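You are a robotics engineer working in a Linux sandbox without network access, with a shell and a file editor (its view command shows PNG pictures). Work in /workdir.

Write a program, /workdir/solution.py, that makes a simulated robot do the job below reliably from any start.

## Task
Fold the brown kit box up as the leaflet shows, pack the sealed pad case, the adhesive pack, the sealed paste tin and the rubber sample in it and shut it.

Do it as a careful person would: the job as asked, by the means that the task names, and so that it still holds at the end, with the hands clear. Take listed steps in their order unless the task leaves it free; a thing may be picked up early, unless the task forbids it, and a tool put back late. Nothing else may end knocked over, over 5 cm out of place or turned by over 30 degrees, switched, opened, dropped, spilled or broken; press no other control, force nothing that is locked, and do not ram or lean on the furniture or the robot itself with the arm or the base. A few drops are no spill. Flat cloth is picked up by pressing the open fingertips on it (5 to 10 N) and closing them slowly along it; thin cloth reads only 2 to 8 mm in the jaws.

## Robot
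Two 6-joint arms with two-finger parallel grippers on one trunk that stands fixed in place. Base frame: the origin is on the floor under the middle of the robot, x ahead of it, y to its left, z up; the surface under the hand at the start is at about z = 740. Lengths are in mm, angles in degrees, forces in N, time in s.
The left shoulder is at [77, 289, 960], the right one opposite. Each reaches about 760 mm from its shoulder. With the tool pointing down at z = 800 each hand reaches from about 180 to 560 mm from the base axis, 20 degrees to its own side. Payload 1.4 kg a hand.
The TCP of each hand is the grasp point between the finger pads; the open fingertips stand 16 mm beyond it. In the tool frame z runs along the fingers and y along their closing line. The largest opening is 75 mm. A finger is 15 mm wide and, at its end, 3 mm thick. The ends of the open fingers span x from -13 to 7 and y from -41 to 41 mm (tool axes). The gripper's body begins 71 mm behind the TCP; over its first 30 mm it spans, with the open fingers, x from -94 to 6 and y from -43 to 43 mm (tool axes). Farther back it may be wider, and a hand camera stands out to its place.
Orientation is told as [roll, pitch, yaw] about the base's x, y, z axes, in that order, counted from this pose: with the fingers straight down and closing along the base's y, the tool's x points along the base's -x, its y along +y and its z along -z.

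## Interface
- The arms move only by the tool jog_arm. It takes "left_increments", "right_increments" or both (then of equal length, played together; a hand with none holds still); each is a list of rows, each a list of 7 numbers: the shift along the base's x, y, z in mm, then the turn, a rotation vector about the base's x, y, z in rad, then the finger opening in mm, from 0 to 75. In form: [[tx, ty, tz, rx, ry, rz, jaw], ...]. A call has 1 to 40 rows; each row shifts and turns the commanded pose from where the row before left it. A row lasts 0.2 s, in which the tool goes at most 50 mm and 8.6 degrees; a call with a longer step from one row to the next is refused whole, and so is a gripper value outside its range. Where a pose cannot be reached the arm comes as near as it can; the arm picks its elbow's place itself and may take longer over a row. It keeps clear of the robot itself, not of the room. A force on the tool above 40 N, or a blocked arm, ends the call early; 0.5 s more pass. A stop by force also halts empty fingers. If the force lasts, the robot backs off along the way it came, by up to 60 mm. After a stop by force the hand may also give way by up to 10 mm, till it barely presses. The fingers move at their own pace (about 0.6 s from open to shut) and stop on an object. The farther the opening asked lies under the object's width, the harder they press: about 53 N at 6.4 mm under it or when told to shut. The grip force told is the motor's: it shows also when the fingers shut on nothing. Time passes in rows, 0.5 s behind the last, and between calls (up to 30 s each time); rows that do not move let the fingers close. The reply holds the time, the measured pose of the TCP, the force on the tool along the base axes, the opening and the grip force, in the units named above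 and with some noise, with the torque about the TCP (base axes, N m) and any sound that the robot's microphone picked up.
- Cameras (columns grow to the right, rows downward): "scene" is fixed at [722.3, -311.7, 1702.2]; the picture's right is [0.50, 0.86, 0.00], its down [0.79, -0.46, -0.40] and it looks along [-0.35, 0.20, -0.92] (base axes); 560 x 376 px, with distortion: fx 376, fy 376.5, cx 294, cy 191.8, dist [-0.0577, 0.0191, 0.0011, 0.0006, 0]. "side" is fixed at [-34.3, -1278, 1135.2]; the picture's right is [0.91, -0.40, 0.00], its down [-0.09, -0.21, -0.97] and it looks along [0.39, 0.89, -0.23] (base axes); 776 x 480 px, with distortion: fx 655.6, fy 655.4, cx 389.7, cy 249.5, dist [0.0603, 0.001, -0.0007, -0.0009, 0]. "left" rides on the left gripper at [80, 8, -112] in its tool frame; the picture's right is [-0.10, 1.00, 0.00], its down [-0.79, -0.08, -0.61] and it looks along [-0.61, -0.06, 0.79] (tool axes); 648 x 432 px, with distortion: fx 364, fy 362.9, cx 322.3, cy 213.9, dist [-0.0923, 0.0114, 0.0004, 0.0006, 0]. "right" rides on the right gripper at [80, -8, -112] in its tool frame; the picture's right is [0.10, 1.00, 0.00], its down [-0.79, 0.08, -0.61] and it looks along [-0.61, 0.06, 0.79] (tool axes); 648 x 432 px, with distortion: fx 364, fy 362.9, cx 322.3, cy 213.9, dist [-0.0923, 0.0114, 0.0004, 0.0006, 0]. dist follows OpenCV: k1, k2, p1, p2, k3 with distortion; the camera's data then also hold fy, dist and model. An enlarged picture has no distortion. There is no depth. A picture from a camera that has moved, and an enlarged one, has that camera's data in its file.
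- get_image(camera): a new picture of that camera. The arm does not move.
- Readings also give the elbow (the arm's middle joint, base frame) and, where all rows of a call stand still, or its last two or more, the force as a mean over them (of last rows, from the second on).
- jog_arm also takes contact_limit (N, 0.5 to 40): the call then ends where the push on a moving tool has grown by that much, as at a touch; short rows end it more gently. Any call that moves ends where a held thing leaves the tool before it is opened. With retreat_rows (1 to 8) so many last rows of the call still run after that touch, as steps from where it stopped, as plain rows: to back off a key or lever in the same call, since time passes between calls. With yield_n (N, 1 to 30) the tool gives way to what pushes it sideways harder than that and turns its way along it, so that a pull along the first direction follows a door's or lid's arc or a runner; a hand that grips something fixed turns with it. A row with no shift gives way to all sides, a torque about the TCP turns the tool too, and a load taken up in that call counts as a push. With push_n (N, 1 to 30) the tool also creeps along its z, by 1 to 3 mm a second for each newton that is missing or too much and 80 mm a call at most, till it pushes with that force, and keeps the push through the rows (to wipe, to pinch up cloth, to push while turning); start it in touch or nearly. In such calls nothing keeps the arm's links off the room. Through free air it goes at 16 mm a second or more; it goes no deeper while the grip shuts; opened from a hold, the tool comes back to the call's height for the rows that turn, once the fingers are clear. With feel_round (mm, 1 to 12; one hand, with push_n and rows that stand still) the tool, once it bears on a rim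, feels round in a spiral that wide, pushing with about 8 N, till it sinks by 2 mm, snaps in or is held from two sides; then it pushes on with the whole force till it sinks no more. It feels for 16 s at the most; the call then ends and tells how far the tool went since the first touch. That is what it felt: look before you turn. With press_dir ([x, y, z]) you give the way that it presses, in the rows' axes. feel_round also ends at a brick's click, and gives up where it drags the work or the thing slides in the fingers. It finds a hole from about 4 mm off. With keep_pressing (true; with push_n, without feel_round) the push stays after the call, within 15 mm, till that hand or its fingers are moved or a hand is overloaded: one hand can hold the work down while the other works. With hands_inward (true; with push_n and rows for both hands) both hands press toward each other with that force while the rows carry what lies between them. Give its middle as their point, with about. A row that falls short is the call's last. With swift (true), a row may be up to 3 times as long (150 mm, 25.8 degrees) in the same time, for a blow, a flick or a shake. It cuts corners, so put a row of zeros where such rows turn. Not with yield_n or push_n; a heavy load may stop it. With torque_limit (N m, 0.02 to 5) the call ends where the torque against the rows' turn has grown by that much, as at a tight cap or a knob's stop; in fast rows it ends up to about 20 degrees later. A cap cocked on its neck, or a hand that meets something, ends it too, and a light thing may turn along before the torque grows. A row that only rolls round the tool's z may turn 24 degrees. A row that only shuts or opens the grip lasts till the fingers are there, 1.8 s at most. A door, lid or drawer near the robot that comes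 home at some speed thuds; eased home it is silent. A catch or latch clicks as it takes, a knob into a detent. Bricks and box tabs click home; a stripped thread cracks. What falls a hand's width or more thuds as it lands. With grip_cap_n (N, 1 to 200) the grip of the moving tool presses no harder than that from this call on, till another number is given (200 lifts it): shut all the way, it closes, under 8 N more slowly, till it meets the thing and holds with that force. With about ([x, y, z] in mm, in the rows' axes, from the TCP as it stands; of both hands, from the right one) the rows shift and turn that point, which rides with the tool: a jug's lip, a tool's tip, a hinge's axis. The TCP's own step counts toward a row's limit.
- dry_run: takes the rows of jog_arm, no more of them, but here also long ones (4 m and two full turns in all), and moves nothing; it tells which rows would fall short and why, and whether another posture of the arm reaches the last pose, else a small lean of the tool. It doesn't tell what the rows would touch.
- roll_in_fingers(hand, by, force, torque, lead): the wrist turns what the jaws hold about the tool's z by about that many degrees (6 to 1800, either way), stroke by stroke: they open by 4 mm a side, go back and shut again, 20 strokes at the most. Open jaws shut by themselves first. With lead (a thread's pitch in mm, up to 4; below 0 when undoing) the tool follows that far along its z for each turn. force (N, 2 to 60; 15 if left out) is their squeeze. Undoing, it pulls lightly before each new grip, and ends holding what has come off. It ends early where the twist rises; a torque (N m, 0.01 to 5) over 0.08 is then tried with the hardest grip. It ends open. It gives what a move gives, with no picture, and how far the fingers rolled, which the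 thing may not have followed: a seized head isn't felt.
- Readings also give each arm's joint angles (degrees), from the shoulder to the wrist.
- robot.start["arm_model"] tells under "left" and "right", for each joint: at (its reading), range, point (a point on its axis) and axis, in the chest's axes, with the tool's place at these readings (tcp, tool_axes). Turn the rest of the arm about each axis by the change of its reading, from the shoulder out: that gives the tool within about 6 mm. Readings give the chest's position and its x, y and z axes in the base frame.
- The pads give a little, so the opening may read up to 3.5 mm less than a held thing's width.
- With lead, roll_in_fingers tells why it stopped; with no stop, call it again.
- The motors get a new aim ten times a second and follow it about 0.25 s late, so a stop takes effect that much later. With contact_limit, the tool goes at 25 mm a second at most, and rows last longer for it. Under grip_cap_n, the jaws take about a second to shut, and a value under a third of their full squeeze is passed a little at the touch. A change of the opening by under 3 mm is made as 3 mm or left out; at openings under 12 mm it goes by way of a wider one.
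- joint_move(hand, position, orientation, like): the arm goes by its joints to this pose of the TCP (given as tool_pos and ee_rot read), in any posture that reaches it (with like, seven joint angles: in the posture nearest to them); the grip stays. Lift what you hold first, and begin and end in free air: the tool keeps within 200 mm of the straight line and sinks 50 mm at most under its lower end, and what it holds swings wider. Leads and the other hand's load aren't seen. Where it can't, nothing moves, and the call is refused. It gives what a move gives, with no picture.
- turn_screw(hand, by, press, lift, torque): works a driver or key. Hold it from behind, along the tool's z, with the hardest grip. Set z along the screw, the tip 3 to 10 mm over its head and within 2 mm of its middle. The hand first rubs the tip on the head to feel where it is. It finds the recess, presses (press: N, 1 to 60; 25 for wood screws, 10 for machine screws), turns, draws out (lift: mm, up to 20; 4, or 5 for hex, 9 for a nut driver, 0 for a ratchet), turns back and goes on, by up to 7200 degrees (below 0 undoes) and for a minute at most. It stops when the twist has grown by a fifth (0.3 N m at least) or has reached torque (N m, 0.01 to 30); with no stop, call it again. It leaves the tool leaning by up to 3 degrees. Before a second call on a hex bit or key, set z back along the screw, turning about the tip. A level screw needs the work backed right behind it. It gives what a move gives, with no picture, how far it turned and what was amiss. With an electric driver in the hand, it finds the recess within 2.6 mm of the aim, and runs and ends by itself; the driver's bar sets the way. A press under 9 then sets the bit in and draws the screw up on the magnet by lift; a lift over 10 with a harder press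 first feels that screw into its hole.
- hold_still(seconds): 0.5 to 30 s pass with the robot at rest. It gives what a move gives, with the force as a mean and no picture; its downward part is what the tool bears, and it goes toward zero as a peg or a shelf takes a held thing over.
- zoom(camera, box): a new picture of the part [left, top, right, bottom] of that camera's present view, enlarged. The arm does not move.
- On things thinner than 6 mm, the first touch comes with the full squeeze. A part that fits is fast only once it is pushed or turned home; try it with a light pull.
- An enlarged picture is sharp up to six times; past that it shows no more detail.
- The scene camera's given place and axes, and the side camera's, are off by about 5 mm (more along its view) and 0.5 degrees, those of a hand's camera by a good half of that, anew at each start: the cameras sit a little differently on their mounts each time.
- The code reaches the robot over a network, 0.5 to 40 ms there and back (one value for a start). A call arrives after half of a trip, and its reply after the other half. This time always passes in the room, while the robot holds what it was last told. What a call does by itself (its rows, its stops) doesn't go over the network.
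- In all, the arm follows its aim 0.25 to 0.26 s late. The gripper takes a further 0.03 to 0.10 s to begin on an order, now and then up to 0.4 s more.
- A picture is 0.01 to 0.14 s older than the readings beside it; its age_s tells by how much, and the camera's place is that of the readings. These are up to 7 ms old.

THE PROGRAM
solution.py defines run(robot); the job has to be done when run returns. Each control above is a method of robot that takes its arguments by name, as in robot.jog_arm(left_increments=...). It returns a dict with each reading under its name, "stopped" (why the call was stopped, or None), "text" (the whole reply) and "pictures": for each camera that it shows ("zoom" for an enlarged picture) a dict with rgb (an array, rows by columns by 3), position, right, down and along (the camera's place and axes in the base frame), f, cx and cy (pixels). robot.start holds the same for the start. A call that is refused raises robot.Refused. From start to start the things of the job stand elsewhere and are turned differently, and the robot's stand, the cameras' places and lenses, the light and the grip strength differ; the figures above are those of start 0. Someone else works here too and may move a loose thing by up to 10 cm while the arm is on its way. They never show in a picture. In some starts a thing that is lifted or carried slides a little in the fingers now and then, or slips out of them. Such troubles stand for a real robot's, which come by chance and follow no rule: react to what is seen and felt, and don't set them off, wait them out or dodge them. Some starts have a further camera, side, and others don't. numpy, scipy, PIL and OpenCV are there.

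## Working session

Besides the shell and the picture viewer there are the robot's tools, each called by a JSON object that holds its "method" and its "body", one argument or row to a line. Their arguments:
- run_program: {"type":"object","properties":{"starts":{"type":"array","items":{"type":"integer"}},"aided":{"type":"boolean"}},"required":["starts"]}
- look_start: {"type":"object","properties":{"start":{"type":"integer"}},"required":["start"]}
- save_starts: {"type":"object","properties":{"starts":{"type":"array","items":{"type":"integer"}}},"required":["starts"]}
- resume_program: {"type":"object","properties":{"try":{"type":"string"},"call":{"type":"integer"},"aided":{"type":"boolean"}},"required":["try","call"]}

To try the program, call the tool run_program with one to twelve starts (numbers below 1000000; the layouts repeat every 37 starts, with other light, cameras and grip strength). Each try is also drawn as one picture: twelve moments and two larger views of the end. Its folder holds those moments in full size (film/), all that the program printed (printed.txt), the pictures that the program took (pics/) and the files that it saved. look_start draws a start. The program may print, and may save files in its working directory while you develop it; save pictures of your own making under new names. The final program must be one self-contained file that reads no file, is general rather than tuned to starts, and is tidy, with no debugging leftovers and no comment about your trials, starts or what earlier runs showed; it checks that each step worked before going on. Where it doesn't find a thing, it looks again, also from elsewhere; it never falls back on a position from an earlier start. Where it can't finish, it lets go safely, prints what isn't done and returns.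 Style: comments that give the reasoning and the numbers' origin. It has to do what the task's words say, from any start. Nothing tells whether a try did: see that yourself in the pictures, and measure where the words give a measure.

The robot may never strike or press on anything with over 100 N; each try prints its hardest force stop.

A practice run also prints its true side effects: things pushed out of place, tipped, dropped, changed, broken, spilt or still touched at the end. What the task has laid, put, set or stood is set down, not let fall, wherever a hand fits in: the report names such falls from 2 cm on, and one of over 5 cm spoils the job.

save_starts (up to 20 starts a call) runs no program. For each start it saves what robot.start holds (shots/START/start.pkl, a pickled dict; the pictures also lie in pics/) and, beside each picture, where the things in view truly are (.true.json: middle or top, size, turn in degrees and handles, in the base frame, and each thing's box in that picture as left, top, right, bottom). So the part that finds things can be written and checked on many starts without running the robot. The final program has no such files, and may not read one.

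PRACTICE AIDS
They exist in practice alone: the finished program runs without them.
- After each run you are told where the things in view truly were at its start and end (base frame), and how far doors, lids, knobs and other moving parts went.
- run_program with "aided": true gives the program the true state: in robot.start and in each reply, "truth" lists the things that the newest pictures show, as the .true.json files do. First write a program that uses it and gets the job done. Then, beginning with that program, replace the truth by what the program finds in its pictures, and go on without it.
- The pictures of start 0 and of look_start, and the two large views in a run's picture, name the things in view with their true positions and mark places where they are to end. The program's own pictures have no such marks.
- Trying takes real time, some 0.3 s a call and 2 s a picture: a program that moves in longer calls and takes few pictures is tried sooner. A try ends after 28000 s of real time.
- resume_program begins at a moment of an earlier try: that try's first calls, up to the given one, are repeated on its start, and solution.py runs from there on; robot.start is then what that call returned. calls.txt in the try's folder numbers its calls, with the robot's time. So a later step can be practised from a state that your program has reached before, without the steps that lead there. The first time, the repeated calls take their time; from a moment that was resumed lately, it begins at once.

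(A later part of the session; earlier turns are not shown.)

```bash
cd /workdir; cat src/1_kin.py src/2_box.py src/3_plan.py
```

```text
"""Folds the kit box, packs the four things in it and shuts it.

Lengths are in mm, angles in degrees, forces in N, moments in N mm.
"""
from collections import namedtuple
from copy import deepcopy
from itertools import product

import cv2
import numpy as np
from scipy.optimize import least_squares
from scipy.spatial.transform import Rotation

HANDS = ('left', 'right')
SIDE = {'left': 1, 'right': -1}
OTHER = {'left': 'right', 'right': 'left'}
TABLE = 740.
EX, EY, UP = np.eye(3)


class Trouble(Exception):
    """A step that cannot be done or did not work."""


# ---------------------------------------------------------------- geometry

def sin(a):
    return np.sin(np.radians(a))


def cos(a):
    return np.cos(np.radians(a))


def atan(y, x):
    return np.degrees(np.arctan2(y, x))


def wrap(a):
    return (a + 180) % 360 - 180


def norm(v):
    return np.linalg.norm(v, axis=-1)


def dot(a, b):
    return (a * b).sum(-1)


def cross(a, b):
    return a[..., [1, 2, 0]] * b[..., [2, 0, 1]] - a[..., [2, 0, 1]] * b[..., [1, 2, 0]]


def turn(vector):
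    """Rotation matrix of a rotation vector given in degrees."""
    return Rotation.from_rotvec(vector, degrees=True).as_matrix()


def turn_of(R):
    return Rotation.from_matrix(R).as_rotvec(degrees=True)


DOWN = np.diag([-1., 1., -1.])    # tool axes at roll = pitch = yaw = 0


def tool(yaw, tilt=0., toward=0.):
    """Tool axes with the fingers leaning by `tilt` so that they point toward that azimuth."""
    return turn(tilt * np.array([sin(toward), -cos(toward), 0])) @ turn(yaw * UP) @ DOWN


# ---------------------------------------------------------------- the arms
# Link sizes follow from robot.start["arm_model"]. All poses below are those of the point
# between the fingertips, 16 mm beyond the TCP.

TIP = np.array([0, 0, 16.])
WRIST = np.array([-44, 0, -182.4])
UPPER, FORE, LINK, CRANK = 264., 252.2, 74., 13.77
Q_LOW = np.array([-148, -88, CRANK + 4, -88, -88, -118])
Q_HIGH = np.array([148, 118, 175, 88, 88, 118])


def shoulder(hand):
    return np.array([60, 300. * SIDE[hand], 960])


def ik(hand, p, R):
    """Joint angles for poses, and how much reach is left."""
    w = p + R @ WRIST - shoulder(hand)
    az = atan(w[..., 1], w[..., 0])
    e = np.stack([cos(az), sin(az), 0 * az], -1)
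    z = R[..., 2]
    pitch = atan(dot(z, e), z[..., 2]) % 360
    r, h = dot(w, e) - 20 - LINK * sin(pitch), w[..., 2] - LINK * cos(pitch)
    bend = np.degrees(np.arccos(np.clip((r * r + h * h - UPPER ** 2 - FORE ** 2) / (2 * UPPER * FORE), -1, 1)))
    j2 = atan(r, h) - atan(FORE * sin(bend), UPPER + FORE * cos(bend))
    j5 = np.degrees(np.arcsin(np.clip(dot(z, cross(UP, e)), -1, 1)))
    x0 = e * cos(pitch)[..., None] - UP * sin(pitch)[..., None]
    j6 = atan(dot(R[..., 0], cross(z, x0)), dot(R[..., 0], x0))
    q = np.stack([-SIDE[hand] * az, j2, bend + CRANK, pitch - j2 - bend - CRANK, j5, j6], -1)
    return q, UPPER + FORE - np.hypot(r, h)


def fk(hand, q):
    """Pose for joint angles, with a point on each joint's axis and that axis."""
    j1, j2, j3, j4, j5, j6 = np.moveaxis(np.asarray(q)[..., None], -2, 0)
    e = cos(j1) * EX - SIDE[hand] * sin(j1) * EY
    n = cross(UP, e)

    def along(a):
        return e * sin(a) + UP * cos(a)

    base = shoulder(hand) + 0 * e
    elbow = base + 20 * e + UPPER * along(j2)
    fourth = elbow + FORE * along(j2 + j3 - CRANK)
    wrist = fourth + LINK * along(j2 + j3 + j4)
    z = along(j2 + j3 + j4) * cos(j5) + n * sin(j5)
    x0 = along(j2 + j3 + j4 + 90)
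    x = x0 * cos(j6) + cross(z, x0) * sin(j6)
    R = np.stack([x, cross(z, x), z], -1)
    points = np.stack([base, base + 20 * e, elbow, fourth, wrist, wrist], -2)
    axes = np.stack([0 * e - SIDE[hand] * UP, n, n, n, -x0, z], -2)
    return wrist - R @ WRIST, R, points, axes


# The joints are springs with dry friction and some play (N m/rad and degrees, from comparing
# commands, readings and pictures).
STIFF = np.array([80, 80, 80, 10, 10, 10.])
DRAG_UP = np.array([.28, 1.3, .6, .7, .72, .58])
DRAG_DOWN = np.array([.3, 1.2, 1.2, .72, .72, .72])
LASH = np.array([.17, .09, .04, .07, .1, .12])
SAG = np.array([0, .04, .07, .1, .1, 0])        # degrees per N m of gravity
DROOP = np.array([0, 0, 0, .1, .1, .4])         # play that gravity takes up
MASS = np.array([0, 1.2, 1., .45, .4, .65])

# What differs from start to start, with its spread: the joints' zeros (6), the camera's place and
# turn on its mount (3 + 3), the arm's place and turn on the trunk (3 + 3).
CAL_SPREAD = np.r_[.6, .6, .6, 3.5, 3.5, 3.5, 3, 3, 3, .3, .3, .3, 14, 8, 8, .7, 1, .3]


def sag(hand, q):
    """How far gravity bends the links past the motors' readings."""
    p, R, P, A = fk(hand, q)
    centres = np.concatenate([P[..., :1, :], (P[..., 1:4, :] + P[..., 2:5, :]) / 2,
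                              (P[..., 4, :] + 20 * R[..., 2])[..., None, :], (p + R @ [-40, 0, -96])[..., None, :]], -2)
    outboard = np.triu(np.ones((6, 6))) * MASS
    lever = outboard @ centres - outboard.sum(1)[:, None] * P
    torque = 9.81e-3 * (lever[..., 0] * A[..., 1] - lever[..., 1] * A[..., 0])
    return SAG * torque + DROOP * np.tanh(torque / .05)


def play(lag):
    return -LASH * np.clip(lag / [.25, 1, .6, .6, .6, .5], -1, 1)


def true_pose(hand, q, cal):
    p, R = fk(hand, q + cal[:6])[:2]
    foot, B = shoulder(hand) - 40 * UP, turn(cal[15:])
    return foot + (p - foot) @ B.T + cal[12:15], B @ R


def link_angles(hand, p, R, cal):
    foot, B = shoulder(hand) - 40 * UP, turn(cal[15:])
    q, slack = ik(hand, foot + (p - cal[12:15] - foot) @ B, B.T @ R)
    return q - cal[:6], slack


def give(hand, q, wrench):
    """How far past q the joints must be aimed for the tip to exert this force and moment."""
    p, _, P, A = fk(hand, q)
    moment = cross(p[..., None, :] - P, wrench[..., None, :3]) + wrench[..., None, 3:]
    return np.degrees(dot(A, moment) / 1000 / STIFF)


# ---------------------------------------------------------------- the box
# Box frame: origin on the table under the floor's middle, u across the blank (away from the robot),
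# v along it toward the front wall. The outline was measured in pictures of the flat blank.

Panel = namedtuple('Panel', 'parent pivot axis outline')
CARD = 3.


def make_panels():
    def both(half):
        return half + [(-u, v) for u, v in half[::-1]]

    panels = {
        'floor': (None, (0, 0), (1, 0), both([(91.5, -86.5), (91.5, 86.5)])),
        'front': ('floor', (0, 86.5), (1, 0), both([(92.7, 86.5), (92.7, 139.5)])),
        'top': ('front', (0, 139.5), (1, 0), both([(88.9, 139.5), (88.5, 146.3)])),
        'inner': ('top', (0, 146.3), (1, 0),
                  both([(88.5, 146.3), (85.7, 196.7), (67.5, 196.7), (65.7, 199.5), (35, 199.5), (33.2, 196.7)])),
        'back': ('floor', (0, -86.5), (-1, 0), both([(91.7, -139.8), (91.7, -86.5)])),
        'lid': ('back', (0, -139.8), (-1, 0), both([(88, -302.8), (88, -139.8)])),
        'flap': ('lid', (0, -302.8), (-1, 0), both([(70.6, -347.8), (82.2, -302.8)])),
    }
    wall = [(91.5, -83.5), (144.3, -83.5), (144.3, 83.5), (91.5, 83.5)]
    ear = [(94.8, 83.3), (142.5, 83.3), (142.5, 122.7), (132.4, 142.7), (94.8, 142.7)]
    wing = [(88, -296.3), (131.8, -279), (131.8, -195.5), (123.5, -178), (114.3, -163.5), (105, -154),
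            (96, -147.5), (88, -146.5)]
    for name, s in (('near', -1), ('far', 1)):
        def mirrored(outline, t=1):
            return [(s * u, t * v) for u, v in outline][::s * t]

        panels[name] = ('floor', (s * 91.5, 0), (0, -s), mirrored(wall))
        panels[name + ' front ear'] = (name, (s * 118.6, 83.3), (1, 0), mirrored(ear))
        panels[name + ' back ear'] = (name, (s * 118.6, -83.3), (-1, 0), mirrored(ear, -1))
        panels[name + ' wing'] = ('lid', (s * 87, -237), (0, -s), mirrored(wing))
    return {name: Panel(parent, np.array([*pivot, CARD / 2]), np.array([*axis, 0.]), np.array(outline, float))
            for name, (parent, pivot, axis, outline) in panels.items()}


PANELS = make_panels()
HINGES = list(PANELS)[1:]
SLOTS = [np.array([(s * 32, 77.4), (s * 32, 82), (s * 68.7, 82), (s * 68.7, 77.4)][::s]) for s in (1, -1)]


def half_planes(outline):
    hull = cv2.convexHull(outline.astype(np.float32))[:, 0].astype(float)
    edge = np.roll(hull, -1, 0) - hull
    normal = np.c_[edge[:, 1], -edge[:, 0]] / norm(edge)[:, None]
    return normal, dot(normal, hull)


BOUNDS = {name: half_planes(panel.outline) for name, panel in PANELS.items()}


class Box:
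    """Where the box is (x, y, yaw) and how far each crease is folded."""

    def __init__(self, pose, angles=None):
        self.pose = np.array(pose, float)
        self.angles = dict.fromkeys(HINGES, 0.) | (angles or {})
        self.origin = np.array([*self.pose[:2], TABLE])
        self.axes = turn(self.pose[2] * UP)

    def point(self, *uvz):
        return self.origin + self.axes @ uvz

    def local(self, points):
        return (points - self.origin) @ self.axes

    def folded(self, angles):
        return Box(self.pose, self.angles | angles)

    def frames(self):
        """For each panel the turn and shift that take its points from the flat blank to the base frame."""
        frames = {'floor': (self.axes, self.origin)}
        for name in HINGES:
            parent, pivot, axis, _ = PANELS[name]
            Rp, tp = frames[parent]
            R = Rp @ turn(np.asarray(self.angles[name], float)[..., None] * axis)
            frames[name] = R, tp + Rp @ pivot - R @ pivot
        return frames

    def crease(self, name):
        """Middle of a crease, its axis, the way its panel points when flat, and the way at 90 degrees."""
        parent, pivot, axis, _ = PANELS[name]
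        R, t = self.frames()[parent]
        return t + R @ pivot, R @ axis, R @ cross(UP, axis), R @ UP

    def distances(self, points):
        """For each panel, how far the points (poses x points x 3) are from it, at least."""
        out = {}
        for name, (R, t) in self.frames().items():
            flat = (points - t[..., None, :]) @ R
            normal, offset = BOUNDS[name]
            beside = (flat[..., :2] @ normal.T - offset).max(-1)
            above = np.abs(flat[..., 2] - CARD / 2) - CARD / 2
            out[name] = np.hypot(np.maximum(beside, 0), np.maximum(above, 0))
        return out


# ---------------------------------------------------------------- room for the arms

# A key pose of a hand: tip, tool axes, finger opening, and the force and moment that it exerts.
# `folds` names the creases that this move changes, with their angles at this key.
Key = namedtuple('Key', 'p R jaw wrench folds', defaults=(np.zeros(6), {}))


def wrench_at(force, lever=np.zeros(3)):
    return np.r_[force, cross(lever, force)]


def finger_balls():
    """A finger is a flat wedge: straight on the camera's side, sloping at 45 degrees on the other."""
    balls = []
    for depth in (1.3, 6, 11, 16, 22, 28, 35, 43, 52, 64):
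        r = np.interp(depth, [0, 28, 52, 64], [2.5, 7.5, 18, 24]) / 2
        back = np.interp(depth, [0, 28, 52, 64], [-7, -33, -57, -88]) + 1.4 * r
        balls += [(x, r, -depth, r) for x in np.linspace(back, 6 - r, int((6 - r - back) / max(1.6 * r, 7)) + 2)]
    return np.array(balls)


FINGER = finger_balls()
FINGERS = 2 * len(FINGER)
PALM = np.array([(x, y, -91, 14) for x in (-6, -31, -56, -81) for y in (-31, 0, 31)]
                + [(-44, 0, z, 30) for z in (-121, -151, -182, -196)]
                + [(82, 0, -131, 22), (50, 0, -134, 10), (20, 0, -134, 10)])
RADII = np.r_[FINGER[:, 3], FINGER[:, 3], PALM[:, 3], 34, 34, 34, 36, 36, np.full(8, 36)]


def arm_balls(hand, q, jaw):
    """Centres of the balls that fill the fingers, the hand and the forearm; and the joints' points."""
    p, R, P, A = fk(hand, q)
    finger = FINGER[:, :3] + jaw[:, None, None] / 2 * EY
    own = np.concatenate([finger, finger * [1, -1, 1], np.broadcast_to(PALM[:, :3], (len(q), len(PALM), 3))], 1)
    links = [P[:, 4] - 30 * A[:, 4], P[:, 4] - 58 * A[:, 4], (P[:, 4] + P[:, 3]) / 2 - 45 * A[:, 4],
             P[:, 3] - 12 * A[:, 3], P[:, 3] + 12 * A[:, 3]]
    links += [P[:, 3] + (P[:, 2] - P[:, 3]) * t for t in np.linspace(.12, 1, 8)]
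    return np.concatenate([p[:, None] + own @ np.swapaxes(R, 1, 2), np.stack(links, 1)], 1), P


# The robot's own guard is coarser than that: it keeps the two wrists' joints 150 mm apart, and the
# arms 42 mm ahead of the platform under the trunk (both found with dry_run).
GUARD_RADII = np.r_[72, 72, np.full(6, 53), 50]


def guard_balls(balls, P):
    fore = [P[:, 3] + (P[:, 2] - P[:, 3]) * t for t in np.linspace(.2, 1, 6)]
    return np.stack([P[:, 4], P[:, 3], *fore, balls[:, FINGERS + 16]], 1)


def platform_gap(balls):
    out = np.stack([balls[..., 0] - 192, np.abs(balls[..., 1]) - 424, np.abs(balls[..., 2] - 825) - 45], -1)
    return norm(np.maximum(out, 0)) + np.minimum(out.max(-1), 0) - RADII


def between(keys, step, step_turn, step_force=np.inf):
    """The keys with poses put in between, as one Key of arrays. The first key is left out."""
    p, R, jaw, wrench = (np.array([key[i] for key in keys], float) for i in range(4))
    spin = turn_of(R[1:] @ np.swapaxes(R[:-1], 1, 2))
    counts = np.ceil(np.max([norm(np.diff(p, axis=0)) / step, norm(spin) / step_turn,
                             norm(np.diff(wrench[:, :3], axis=0)) / step_force], 0) + 1e-6).astype(int)
    i = np.repeat(np.arange(len(counts)), counts)
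    t = np.concatenate([np.arange(1, n + 1) / n for n in counts])

    def blend(values):
        return (values[i].T * (1 - t) + values[i + 1].T * t).T

    names = {name for key in keys for name in key.folds}
    folds = {name: blend(np.array([key.folds.get(name, np.nan) for key in keys])) for name in names}
    return Key(blend(p), turn(spin[i] * t[:, None]) @ R[i], blend(jaw), blend(wrench), folds)


class Room:
    """What is known of the bench, and how well a move fits in it."""

    def __init__(self, arms):
        self.arms = arms
        self.box = self.home = None      # home: where the flat blank lay
        self.things = {}
        self.why = {}

    def clutter_gap(self, balls):
        """Only the blank's first place is known to be free: the leaflet leans back from 30 mm beyond its
        far edge, and things up to 130 mm tall stand right behind the flap."""
        u, v, z = np.moveaxis(self.home.local(balls), -1, 0)
        leaflet = np.maximum((172 - u) * cos(12) + z * sin(12), z - 330)
        rack = np.maximum(v + 351, z - 135)
        gap = np.minimum(leaflet, rack)
        for thing in self.things.values():
            gap = np.minimum(gap, thing.distance(balls))
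        return gap - RADII

    def margin(self, hand, keys, touch=(), need=-np.inf, other=None):
        """The least room (mm; a joint's degree counts as 2) along the keys. The fingers may touch the
        panels named. The check stops as soon as the room is under `need`."""
        arm, path = self.arms[hand], between([keys[0], *keys], 15, 12)
        q, slack = link_angles(hand, path.p, path.R, arm.cal)
        aim = q + give(hand, q + arm.cal[:6], path.wrench)
        return self.margin_of_joints(hand, q, aim, path, touch, need, other, slack)

    def margin_of_joints(self, hand, q, aim, path, touch=(), need=-np.inf, other=None, slack=np.inf):
        arm = self.arms[hand]
        both = np.concatenate([q, aim])
        why = self.why = {'reach': np.min(slack) - 4, 'joints': 2 * np.minimum(both - Q_LOW, Q_HIGH - both).min() - 5}
        if min(why.values()) < need:
            return min(why.values())
        aimed, P = arm_balls(hand, aim, path.jaw)
        why['platform'] = platform_gap(aimed).min()
        why['strain'] = 112 - norm(fk(hand, aim)[0] - fk(hand, q)[0]).max()    # more counts as a blocked arm
        balls = arm.placed(arm_balls(hand, q + arm.cal[:6], path.jaw)[0])
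        height = balls[..., 2] - RADII - TABLE
        why['table'] = height[:, FINGERS:].min() - 6
        why['clutter'] = self.clutter_gap(balls).min()
        if min(why.values()) < need:
            return min(why.values())
        other_balls, other_guard = other or self.arms[OTHER[hand]].shape()
        why['guard'] = (norm(guard_balls(aimed, P)[:, :, None] - other_guard) - GUARD_RADII[:, None] - GUARD_RADII).min()
        near = norm(other_balls - balls.mean((0, 1))) < norm(balls - balls.mean((0, 1))).max() + 100
        if near.any():
            why['arm'] = (norm(balls[:, ::2, None] - other_balls[near]) - RADII[::2, None] - RADII[near]).min() - 10
        folds = {name: np.where(np.isnan(a), self.box.angles[name], a) for name, a in path.folds.items()}
        for name, distance in self.box.folded(folds).distances(balls).items():
            gap = distance - RADII
            why[name] = gap[:, FINGERS:].min() - 4 if name in touch else min(gap[:, FINGERS:].min() - 4, 2 * gap.min() - 4)
        return min(why.values())

    def best(self, options, enough=8.):
        """Of (cost, hand, keys, touch, ...) the one with most room, less its cost. Cheap ones come first."""
        chosen, score, room = None, -np.inf, -np.inf
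        for cost, make in sorted(options, key=lambda option: option[0]):
            if enough - cost <= score:
                break
            option = make()
            if option is None:
                continue
            margin = self.margin(*option[:3], need=max(score + cost, -4))
            if margin > -4 and min(margin, enough) - 3 * max(-margin, 0) - cost > score:
                chosen, score, room = option, min(margin, enough) - 3 * max(-margin, 0) - cost, margin
        return chosen, room
```

```bash
cd /workdir; cat src/4_see.py src/5_ctl.py
```

```text
# ---------------------------------------------------------------- seeing the box

# A hand camera's place (from the tip) and axes in the tool frame, from the task's figures.
MOUNT = {'left': (np.array([80, 8, -128.]), turn(np.degrees([-.4964, -.5474, 1.6015]))),
         'right': (np.array([80, -8, -128.]), turn(np.degrees([-.5333, -.4837, 1.4155])))}
CARD_TAN = .42    # card is this much redder than the grey bench, as log(R/B), under any colour cast


class Picture:
    """A picture without its distortion. `links` are the arm's angles if the camera rides on one."""

    def __init__(self, camera, data):
        self.camera, self.links = camera, None
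        self.position = np.array(data['position'], float)
        self.axes = Rotation.from_matrix(np.stack([data['right'], data['down'], data['along']], 1)).as_matrix()
        self.f, self.centre = .94 * data['f'], np.array([data['cx'], data['cy']])
        lens, ideal = (np.array([[fx, 0, data['cx']], [0, fy, data['cy']], [0, 0, 1.]])
                       for fx, fy in ((data['f'], data.get('fy', data['f'])), (self.f, self.f)))
        height, width = data['rgb'].shape[:2]
        x, y = cv2.initUndistortRectifyMap(lens, np.array(data.get('dist', [0.] * 5), float), None, ideal,
                                           (width, height), cv2.CV_32FC1)
        rgb = cv2.remap(data['rgb'].astype(np.float32), x, y, cv2.INTER_LINEAR, borderMode=cv2.BORDER_REPLICATE)
        self.logs = np.log(cv2.GaussianBlur(rgb, (0, 0), .8) + 12)
        self.tan, self.light = self.logs[..., 0] - self.logs[..., 2], self.logs.mean(-1)
        self.free = ((x > 1) & (y > 1) & (x < width - 2) & (y < height - 2)).astype(np.float32)

    def pixels(self, points, eye, axes):
        seen = (points - eye) @ axes
        return (self.f * seen[..., :2] / np.maximum(seen[..., 2:], 1) + self.centre).clip(-9e3, 9e3).astype(np.float32)

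    def hide(self, balls, radii, eye, axes):
        """Blanks out what these balls cover."""
        depth = (balls - eye) @ axes[:, 2]
        for pixel, radius, z, reach in zip(self.pixels(balls, eye, axes), radii, depth, norm(balls - eye)):
            if z > radius + 12 and reach < 1.7 * z:
                cv2.circle(self.free, tuple(int(c) for c in pixel), int(self.f * radius * reach / z ** 2), 0, -1)


def sample(image, pixels):
    return cv2.remap(image, pixels[..., 0], pixels[..., 1], cv2.INTER_LINEAR)


def make_marks():
    """Points every 6 mm along the panels' outlines: their panel, place and outward normal when flat."""
    marks = []
    for index, panel in enumerate(PANELS.values()):
        for a, b in zip(panel.outline, np.roll(panel.outline, -1, 0)):
            count = int(norm(b - a) / 6)
            normal = np.array([b[1] - a[1], a[0] - b[0]]) / norm(b - a)
            marks += [(index, *(a + (b - a) * (i + .5) / count), 0, *normal, 0) for i in range(count)]
    marks = np.array(marks)
    return marks[:, 0].astype(int), marks[:, 1:4], marks[:, 4:]


def carries(hinge, name):
    return name is not None and (name == hinge or carries(hinge, PANELS[name].parent))


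MARK_PANEL, MARK_PLACE, MARK_NORMAL = make_marks()
CARRIES = np.array([[carries(hinge, name) for hinge in HINGES] for name in PANELS])
Edges = namedtuple('Edges', 'panel point across wide outline slope')


def visible_edges(box, eye):
    """The card's edges as seen from `eye`. `across` leads off the panel in the picture. An `outline` edge
    has the bench behind it, a `wide` one more than a slit of it; the others have more card behind them.
    `slope` is the shift along `across` for a shift or turn of the camera and a turn of each crease."""
    R, t = (np.array(part) for part in zip(*box.frames().values()))
    k, flat_eye = MARK_PANEL, np.einsum('pi,pij->pj', eye - t, R)
    upper = (flat_eye[k, 2] > CARD / 2) != (dot(flat_eye[k] - MARK_PLACE, MARK_NORMAL) > 0)
    flat = MARK_PLACE + CARD * upper[:, None] * UP
    across = cross(cross(UP, MARK_NORMAL), flat - flat_eye[k])
    across *= (np.sign(dot(across, 4 * MARK_NORMAL + (upper[:, None] - .5) * CARD * UP)) / norm(across))[:, None]
    ray, across = np.einsum('nij,nj->ni', R[k], flat - flat_eye[k]), np.einsum('nij,nj->ni', R[k], across)

    # How far behind the edge the line of sight meets each other panel: at the edge and 2.5 and 7 mm beside it.
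    rays = ray + np.array([0, 2.5, 7])[:, None, None] * across
    behind = np.full((len(R), 3, len(k)), np.inf)
    for j, (normal, offset) in enumerate(BOUNDS.values()):
        way = rays @ R[j]
        reach = (CARD / 2 - flat_eye[j, 2]) / (way[..., 2] + 1e-9)
        met = ((flat_eye[j, :2] + reach[..., None] * way[..., :2]) @ normal.T < offset).all(-1) & (reach > 0) & (k != j)
        behind[j] = np.where(met, (reach - 1) * norm(ray), np.inf)
    at, near, far = behind.min(0)
    angled = np.abs(dot(R[k, :, 2], R[behind[:, 1].argmin(0), :, 2])) < cos(30)
    keep = (at > -4) & (near > -6) & ((near > 12) | angled)

    k, ray, across = k[keep], ray[keep], across[keep]
    parents = [list(PANELS).index(PANELS[name].parent) for name in HINGES]
    pivots = np.array([R[j] @ PANELS[name].pivot + t[j] for j, name in zip(parents, HINGES)])
    axes = np.array([R[j] @ PANELS[name].axis for j, name in zip(parents, HINGES)])
    folding = (cross(eye + ray, across) @ axes.T - across @ cross(axes, pivots).T) * CARRIES[k]
    slope = np.c_[-across, np.radians(-cross(ray, across)), np.radians(folding)]
    return Edges(k, eye + ray, across, np.isinf(np.minimum(near, far))[keep], np.isinf(near)[keep], slope)


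def edge_noise(pixel_mm, wide, outline):
    """Where card lies behind card, either side of the 3 mm cut face may be taken for the edge."""
    return .5 * pixel_mm + np.where(wide, .4, np.where(outline, .9, 1.5))


Fit = namedtuple('Fit', 'score change information share found sought')


def fit_edges(picture, eye, axes, angles, spread, change):
    """Moves the camera (relative to the box) and the creases until the model's edges lie on the picture's.
    `spread` is the covariance of that change. The search across each edge narrows step by step."""
    prior, steps, search = np.linalg.inv(spread), np.linspace(-1, 1, 33), spread
    for shrink in .6 * .3 ** np.arange(6):
        here, turned = eye + change[:3], turn(change[3:6]) @ axes
        edges = visible_edges(Box([0, 0, 0], dict(zip(HINGES, angles + change[6:]))), here)
        pixel_mm = (edges.point - here) @ turned[:, 2] / picture.f
        doubt = np.sqrt(dot(edges.slope @ search, edges.slope))
        reach = np.minimum(2 * doubt + 2 + 1.5 * pixel_mm, 45)
        use = (sample(picture.free, picture.pixels(edges.point[None], here, turned))[0] > .99) & (pixel_mm > .05)
        use &= edges.wide | (reach < np.where(edges.outline, 4, 14))
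        if use.sum() < 15:
            return Fit(-np.inf, change, 0 * prior, 0., *np.zeros((2, len(PANELS))))
        panel, point, across, wide, outline, slope = (part[use] for part in edges)
        pixel_mm, doubt, reach = pixel_mm[use], doubt[use], reach[use]
        offsets, half = reach[:, None] * steps, np.maximum(1.5 * pixel_mm, reach / 16)[:, None]
        on, off = (picture.pixels(point[:, None] + (offsets + s * half)[..., None] * across[:, None], here, turned)
                   for s in (-1, 1))
        # Card against the bench shows in the colour, card against card only in the brightness.
        strength = np.where(outline[:, None], (sample(picture.tan, on) - sample(picture.tan, off)) / .3,
                            np.abs(sample(picture.light, on) - sample(picture.light, off)) / .14)
        strength *= np.minimum(sample(picture.free, on), sample(picture.free, off)) > .99
        best = (np.sqrt(strength.clip(0)) * (1 - .25 * steps ** 2)).argmax(1)
        rows = np.arange(len(best))
        offset, clear = offsets[rows, best], strength[rows, best] > .3
        noise = edge_noise(pixel_mm, wide, outline)
        move = np.zeros(len(change))
        for scale in (.7, .4, .25, .15):
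            miss = (offset - slope @ move) / np.maximum(1.5 * noise, scale * doubt)
            weight = clear / (1 + miss ** 2) ** 2 / (noise ** 2 + (.1 * doubt) ** 2) / 6    # neighbours err alike
            information = slope.T @ (slope * weight[:, None])
            move = np.linalg.solve(information + prior, slope.T @ (weight * offset) - prior @ change)
        change = change + move
        search = np.linalg.inv(information + prior) + .3 * shrink * spread
    found = clear & (np.abs(offset - slope @ move) < 1.8 * noise)
    score = ((found - .5) * np.where(wide, 1, .5)).sum() - change @ prior @ change / 2
    counts = (np.bincount(panel, which, len(PANELS)) for which in (found, np.ones(len(panel))))
    return Fit(score, change, information, found[wide].sum() / max(wide.sum(), 20), *counts)


class Belief:
    """One Kalman filter for both arms' calibration, the scene camera's, the box's place and its creases."""

    PART = {'left': np.arange(18), 'right': np.arange(18, 36), 'scene': np.arange(36, 42),
            'pose': np.arange(42, 45), 'angles': np.arange(45, 45 + len(HINGES))}
    NOISE = np.r_[np.full(3, .7), np.full(3, .12), np.full(len(HINGES), .2)]    # what no calibration explains

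    def __init__(self):
        spread = np.r_[CAL_SPREAD, CAL_SPREAD, 6, 6, 6, .5, .5, .5, np.zeros(3 + len(HINGES))]
        self.x, self.P = np.zeros(len(spread)), np.diag(spread ** 2)
        self.x[self.PART['pose']] = 420, -160, 0    # only the middle of the first search
        self.random = np.random.default_rng(0)

    def box(self):
        return Box(self.x[self.PART['pose']], dict(zip(HINGES, self.x[self.PART['angles']])))

    def doubt(self, name):
        i = self.PART['angles'][HINGES.index(name)]
        return np.sqrt(self.P[i, i])

    def loosen(self, part, spread):
        self.P[self.PART[part], self.PART[part]] += np.square(spread)

    def moved(self, mm, pose=None):
        """The box was handled, and may lie that far from where it was or from `pose`."""
        self.loosen('pose', [mm, mm, mm / 3])
        if pose is not None:
            self.x[self.PART['pose']] = pose

    def folded(self, name, angle, spread):
        i = self.PART['angles'][HINGES.index(name)]
        self.P[i], self.P[:, i] = 0, 0
        self.x[i], self.P[i, i] = angle, spread ** 2

    def camera(self, picture, x=None):
        cal = (self.x if x is None else x)[self.PART[picture.camera]]
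        if picture.links is None:
            return picture.position + cal[:3], turn(cal[3:]) @ picture.axes
        p, R = true_pose(picture.camera, picture.links, cal)
        place, axes = MOUNT[picture.camera]
        return p + R @ (place + cal[6:9]), R @ turn(cal[9:12]) @ axes

    def update(self, picture, tries=6):
        """Fits the box in a picture from several first guesses. Returns the fit if it is good enough to use."""
        def relative(x):
            (eye, axes), box = self.camera(picture, x), Box(x[self.PART['pose']])
            return box.local(eye) + TABLE * UP, box.axes.T @ axes

        eye, axes = relative(self.x)

        def change_for(x):
            p, R = relative(x)
            return np.r_[p - eye, turn_of(R @ axes.T), (x - self.x)[self.PART['angles']]]

        def linear(x):
            H, at = np.zeros((len(self.NOISE), len(x))), change_for(x)
            H[6:, self.PART['angles']] = np.eye(len(HINGES))
            for i in np.r_[self.PART[picture.camera], self.PART['pose']]:
                H[:, i] = (change_for(x + .01 * np.eye(len(x))[i]) - at) / .01
            spread = H @ self.P @ H.T + np.diag(self.NOISE ** 2)
            return at, H, spread, self.P @ H.T @ np.linalg.inv(spread)

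        if picture.links is not None:
            self.loosen(picture.camera, .025 * CAL_SPREAD)    # the errors change with the posture
        at, H, spread, gain = linear(self.x)
        draws = self.random.multivariate_normal(at, spread, 4 * tries) * 1.2
        fits = []
        for draw in np.r_[[at], np.stack([draws, -draws], 1).reshape(-1, len(at))]:
            fits.append(fit_edges(picture, eye, axes, self.x[self.PART['angles']], spread, draw))
            fit = max(fits, key=lambda one: one.score)
            if len(fits) >= tries and fit.share > .75:
                break
        if fit.share < .6:
            return None
        x = self.x + gain @ fit.change
        at, H, spread, gain = linear(x)
        self.x = self.x + gain @ (fit.change - at + H @ (x - self.x))
        self.P = self.P - gain @ (spread - np.linalg.inv(np.linalg.inv(spread) + fit.information)) @ gain.T
        self.P = (self.P + self.P.T) / 2
        return fit

    def doubt_after(self, hand, key):
        """How unsure (mm and degrees) the box's place and creases would still be after a look from there."""
        eye, axes = key.p + key.R @ MOUNT[hand][0], key.R @ MOUNT[hand][1]
        edges = visible_edges(self.box(), eye)
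        x, y, z = ((edges.point - eye) @ axes).T
        x, y = np.abs(x) / np.maximum(z, 1), y / np.maximum(z, 1)
        # The open fingers fill the lower part of the picture, but for a strip between them.
        free = (x < .85) & (y > -.55) & ((y < -.17 + .7 * np.maximum(x - .35, 0)) | ((x < .17) & (y < .2)))
        if (free & edges.wide).sum() < 35:
            return np.inf
        weight = free * np.where(edges.wide, 1, .3) / edge_noise(z / 340, edges.wide, edges.outline) ** 2 / 6
        place, _, yaw = np.diag(self.P)[self.PART['pose']]
        prior = np.r_[place + 4, place + 4, 4, .1, .1, yaw + .1, np.diag(self.P)[self.PART['angles']] + .04]
        after = np.diag(np.linalg.inv(np.diag(1 / prior) + edges.slope.T @ (edges.slope * weight[:, None])))
        return np.sqrt(after[:2].sum() / 2 + after[6:].sum())

    def search(self, pictures, reach, swing):
        """Tries the box everywhere within `reach` mm and `swing` degrees: card is wanted just inside its
        outline and none just outside."""
        box, views = self.box(), []
        for picture in pictures:
            eye, axes = self.camera(picture)
            edges = visible_edges(box, eye)
            point, across = edges.point[edges.wide][::4], edges.across[edges.wide][::4]
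            points = box.local(np.concatenate([point - 14 * across, point - 35 * across, point + 14 * across]))
            bright = (picture.light > np.log(80)) & (picture.free > 0)
            grey = np.percentile(picture.tan[bright], 25) if bright.any() else 0.
            card = np.abs(picture.tan - grey - CARD_TAN) < .2
            evidence = cv2.GaussianBlur((2. * card - 1).astype(np.float32) * picture.free, (0, 0), picture.f / 90)
            views.append((picture, eye, axes, evidence, points, np.repeat([.5, .5, -1], len(point))))
        pose = box.pose
        for mm, degrees, count in ((reach, swing, 29), (24, 6, 9)):
            line = np.linspace(-mm, mm, count)
            places = np.array([(pose[0] + x, pose[1] + y, TABLE) for x in line for y in line])
            yaws = pose[2] + np.linspace(-degrees, degrees, count)
            scores = np.array([sum(sample(evidence, picture.pixels(places[:, None] + points @ turn(yaw * UP).T, eye, axes))
                                   @ signs for picture, eye, axes, evidence, points, signs in views) for yaw in yaws])
            i, j = np.unravel_index(scores.argmax(), scores.shape)
            pose = np.array([*places[j, :2], yaws[i]])
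        self.moved(14, pose)


# ---------------------------------------------------------------- driving the arms

class Arm:
    """Aims the joints beyond their goal by just what friction and the wanted force take away."""

    def __init__(self, hand, reply):
        self.hand = hand
        self.cal = np.zeros(18)
        self.jaw = 75.
        self.read(reply)
        self.restart()

    def read(self, reply):
        self.R = Rotation.from_euler('xyz', reply[self.hand + '_ee_rot'], degrees=True).as_matrix() @ DOWN
        self.p = np.array(reply[self.hand + '_tool_pos']) + self.R @ TIP
        self.q = ik(self.hand, self.p, self.R)[0]
        self.gap = reply[self.hand + '_finger_gap']
        self.grip = reply[self.hand + '_grip_force']

    def restart(self):
        """After a stop the robot's command is where the hand stands."""
        self.sent = self.p, self.R
        self.aim, self.goal, self.drag, self.wrench = self.q, self.q, np.zeros(6), np.zeros(6)

    def links(self):
        return self.q + sag(self.hand, self.q) + play(self.aim - self.q)

    def pose(self):
        return true_pose(self.hand, self.links(), self.cal)

    def key(self):
        return Key(*true_pose(self.hand, self.goal + sag(self.hand, self.goal), self.cal), self.jaw, self.wrench)

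    def placed(self, points):
        foot = shoulder(self.hand) - 40 * UP
        return foot + (points - foot) @ turn(self.cal[15:]).T + self.cal[12:15]

    def shape(self, key=None):
        """The arm's balls and the guard's, as it stands or at a key."""
        q, aim, jaw = self.goal, self.aim, self.jaw
        if key is not None:
            q, jaw = link_angles(self.hand, key.p, key.R, self.cal)[0], key.jaw
            aim = q + give(self.hand, q + self.cal[:6], key.wrench)
        jaw = np.array([jaw])
        return (self.placed(arm_balls(self.hand, (q + self.cal[:6])[None], jaw)[0][0]),
                guard_balls(*arm_balls(self.hand, aim[None], jaw))[0])

    def rows_to(self, aim, jaw):
        p, R = fk(self.hand, aim)[:2]
        shift = (p - R @ TIP) - (self.sent[0] - self.sent[1] @ TIP)
        spin = turn_of(R @ self.sent[1].T)
        count = int(max(norm(shift) / 49, norm(spin) / 8.5)) + 1
        self.sent, self.aim, self.jaw = (p, R), aim, float(jaw)
        return [[*(shift / count).tolist(), *np.radians(spin / count).tolist(), self.jaw]] * count

    def rows(self, links, jaws, wrenches):
        rows = []
        for q, extra, jaw in zip(links - sag(self.hand, links), give(self.hand, links + self.cal[:6], wrenches), jaws):
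            self.drag = np.clip(self.drag + 8 * (q - self.goal), -DRAG_DOWN - LASH, DRAG_UP + LASH)
            self.goal = q
            rows += self.rows_to(q + self.drag + extra, jaw)
        self.wrench = wrenches[-1]
        return rows

    def force(self):
        """The force that the tip exerts, from the joints' lag; friction makes it unsure by some 3 N."""
        weight = 1 / np.array([.45, 1.8, 1.3, .14, .14, .14]) * STIFF
        per_newton = give(self.hand, np.tile(self.q, (3, 1)), np.eye(6)[:3])
        return np.linalg.lstsq((per_newton * weight).T, (self.aim - self.q) * weight, rcond=None)[0]


class Stopped(Trouble):
    """The robot ended a move early."""


class Rig:
    def __init__(self, robot):
        self.robot = robot
        self.reply = robot.start
        self.arms = {hand: Arm(hand, robot.start) for hand in HANDS}
        self.room = Room(self.arms)
        self.belief = Belief()
        self.clicks = 0

    def take(self, reply):
        self.reply = reply
        for arm in self.arms.values():
            arm.read(reply)
        for name, value in reply.items():
            if name != 'text' and isinstance(value, str) and 'click' in value:
                self.clicks += 1

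    def send(self, hand, rows, rest=0, **settings):
        arm = self.arms[hand]
        rows = rows + [[0.] * 6 + [arm.jaw]] * rest
        for i in range(0, len(rows), 40):
            self.take(self.robot.jog_arm(**{hand + '_increments': rows[i:i + 40]}, **settings))
            short = [f'{name}: {value}' for name, value in self.reply.items() if 'reach' in name]
            if self.reply['stopped'] or short:
                arm.jaw = rows[i:i + 40][-1][6]
                arm.restart()
                raise Stopped(f"{hand} hand: {self.reply['stopped'] or short[0]}")

    def move(self, hand, keys, step=12., rest=0, **settings):
        """Straight through the keys, `step` mm a row."""
        arm = self.arms[hand]
        path = between([arm.key(), *keys], step, min(6., step / 2), 4)
        links = link_angles(hand, path.p, path.R, arm.cal)[0]
        self.send(hand, arm.rows(links, path.jaw, path.wrench), rest, **settings)

    def wait(self, seconds):
        self.take(self.robot.hold_still(seconds=seconds))

    def settle(self, hand, tolerance=.8):
        """Nudges the joints that friction has left short of their goal."""
        arm = self.arms[hand]
        for _ in range(4):
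            if norm(arm.pose()[0] - arm.key().p) < tolerance:
                return
            lag = arm.aim - arm.q
            error = arm.goal - arm.q - play(lag)
            drag = np.where(error > 0, DRAG_UP, -DRAG_DOWN)
            # A joint that already pulls the right way needs only the rest added; any other has to
            # cross its friction first.
            aim = np.where(lag * np.sign(error) > .6 * np.abs(drag), arm.aim + error, arm.goal + .85 * drag)
            aim = np.where(np.abs(error) > .06, aim, arm.aim)
            arm.drag = aim - arm.goal
            self.send(hand, arm.rows_to(aim, arm.jaw), 1)

    def route(self, hand, key):
        """A way through free air: up as far as needed, across by the joints, and down."""
        arm, best = self.arms[hand], (-np.inf, None)
        ends = [arm.key(), key]
        first, last = arm.goal + sag(hand, arm.goal), link_angles(hand, key.p, key.R, arm.cal)[0]
        at_ends = np.array([first, last])
        at_ends = self.room.margin_of_joints(hand, at_ends, at_ends, Key(None, None, np.array([arm.jaw, key.jaw])))
        ways = product((0, 50, 120, 220), (0, 50, 120, 220), (0, 70), (0, 70))
        for *lifts, inward, ahead in sorted(ways, key=sum):
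            vias = []
            for end, lift in zip(ends, lifts):
                toward = (shoulder(hand) - end.p) * [1, 1, 0]
                p = end.p + lift * UP + (inward * toward / norm(toward) + ahead * EX) * min(lift / 120, 1)
                vias.append(link_angles(hand, p, end.R, arm.cal)[0].clip(Q_LOW + 6, Q_HIGH - 6) if lift else None)
            corners = [q for q in (first, *vias, last) if q is not None]
            links = []
            for a, b in zip(corners, corners[1:]):
                (p0, p1), (R0, R1) = fk(hand, np.array([a, b]))[:2]
                count = int(max(norm(p1 - p0) / 35, norm(turn_of(R1 @ R0.T)) / 7, np.abs(b - a).max() / 7)) + 1
                links += list(np.linspace(a, b, count + 1)[1:])
            links = np.array(links)
            jaws = np.interp(np.linspace(0, 1, len(links) + 1)[1:], [.3, .7], [arm.jaw, key.jaw])
            fine = np.concatenate([(links + np.r_[[first], links[:-1]]) / 2, links])
            margin = self.room.margin_of_joints(hand, fine, fine, Key(None, None, np.r_[jaws, jaws]), need=best[0])
            # The hand cuts corners at this speed, so 20 mm is wanted, but no more than the ends have.
            if margin > best[0] + .5:
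                best = margin, (links, jaws)
            if margin > min(20, at_ends - 1):
                break
        return best[0] - min(at_ends, 0), best[1]

    def travel(self, hand, key, rest=0):
        margin, (links, jaws) = self.route(hand, key)
        if margin < -3:
            raise Trouble(f'no free way for the {hand} hand')
        self.send(hand, self.arms[hand].rows(links, jaws, np.zeros((len(links), 6))), rest, grip_cap_n=200)

    def picture(self, camera, data=None):
        """A new picture, with both arms blanked out of it."""
        picture = Picture(camera, data or self.robot.get_image(camera=camera)['pictures'][camera])
        if camera in HANDS:    # the camera's place tells where the arm has come to rest
            arm, (place, axes) = self.arms[camera], MOUNT[camera]
            arm.R = picture.axes @ axes.T
            arm.p = picture.position - arm.R @ place
            arm.q = ik(camera, arm.p, arm.R)[0]
            picture.links = arm.links()
        eye, axes = self.belief.camera(picture)
        for hand, arm in self.arms.items():
            balls = arm.placed(arm_balls(hand, (arm.links() + arm.cal[:6])[None], np.array([arm.gap]))[0][0])
            picture.hide(balls, RADII + (4 if hand == camera else 8), eye, axes)
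        return picture

    def believe(self):
        self.room.box = self.belief.box()
        for hand, arm in self.arms.items():
            arm.cal = self.belief.x[Belief.PART[hand]]

    def look(self, camera):
        """Brings the belief up to date with a new picture. Returns the fit, or None if the box is not seen."""
        picture = self.picture(camera)
        fit = self.belief.update(picture)
        if fit is None:    # someone may have moved the box
            belief, pictures = deepcopy(self.belief), [self.picture('scene'), picture]
            belief.search(pictures, 140, 42)
            fit = [belief.update(one) for one in pictures][-1]
            if fit is not None:
                self.belief = belief
        self.believe()
        return fit
```

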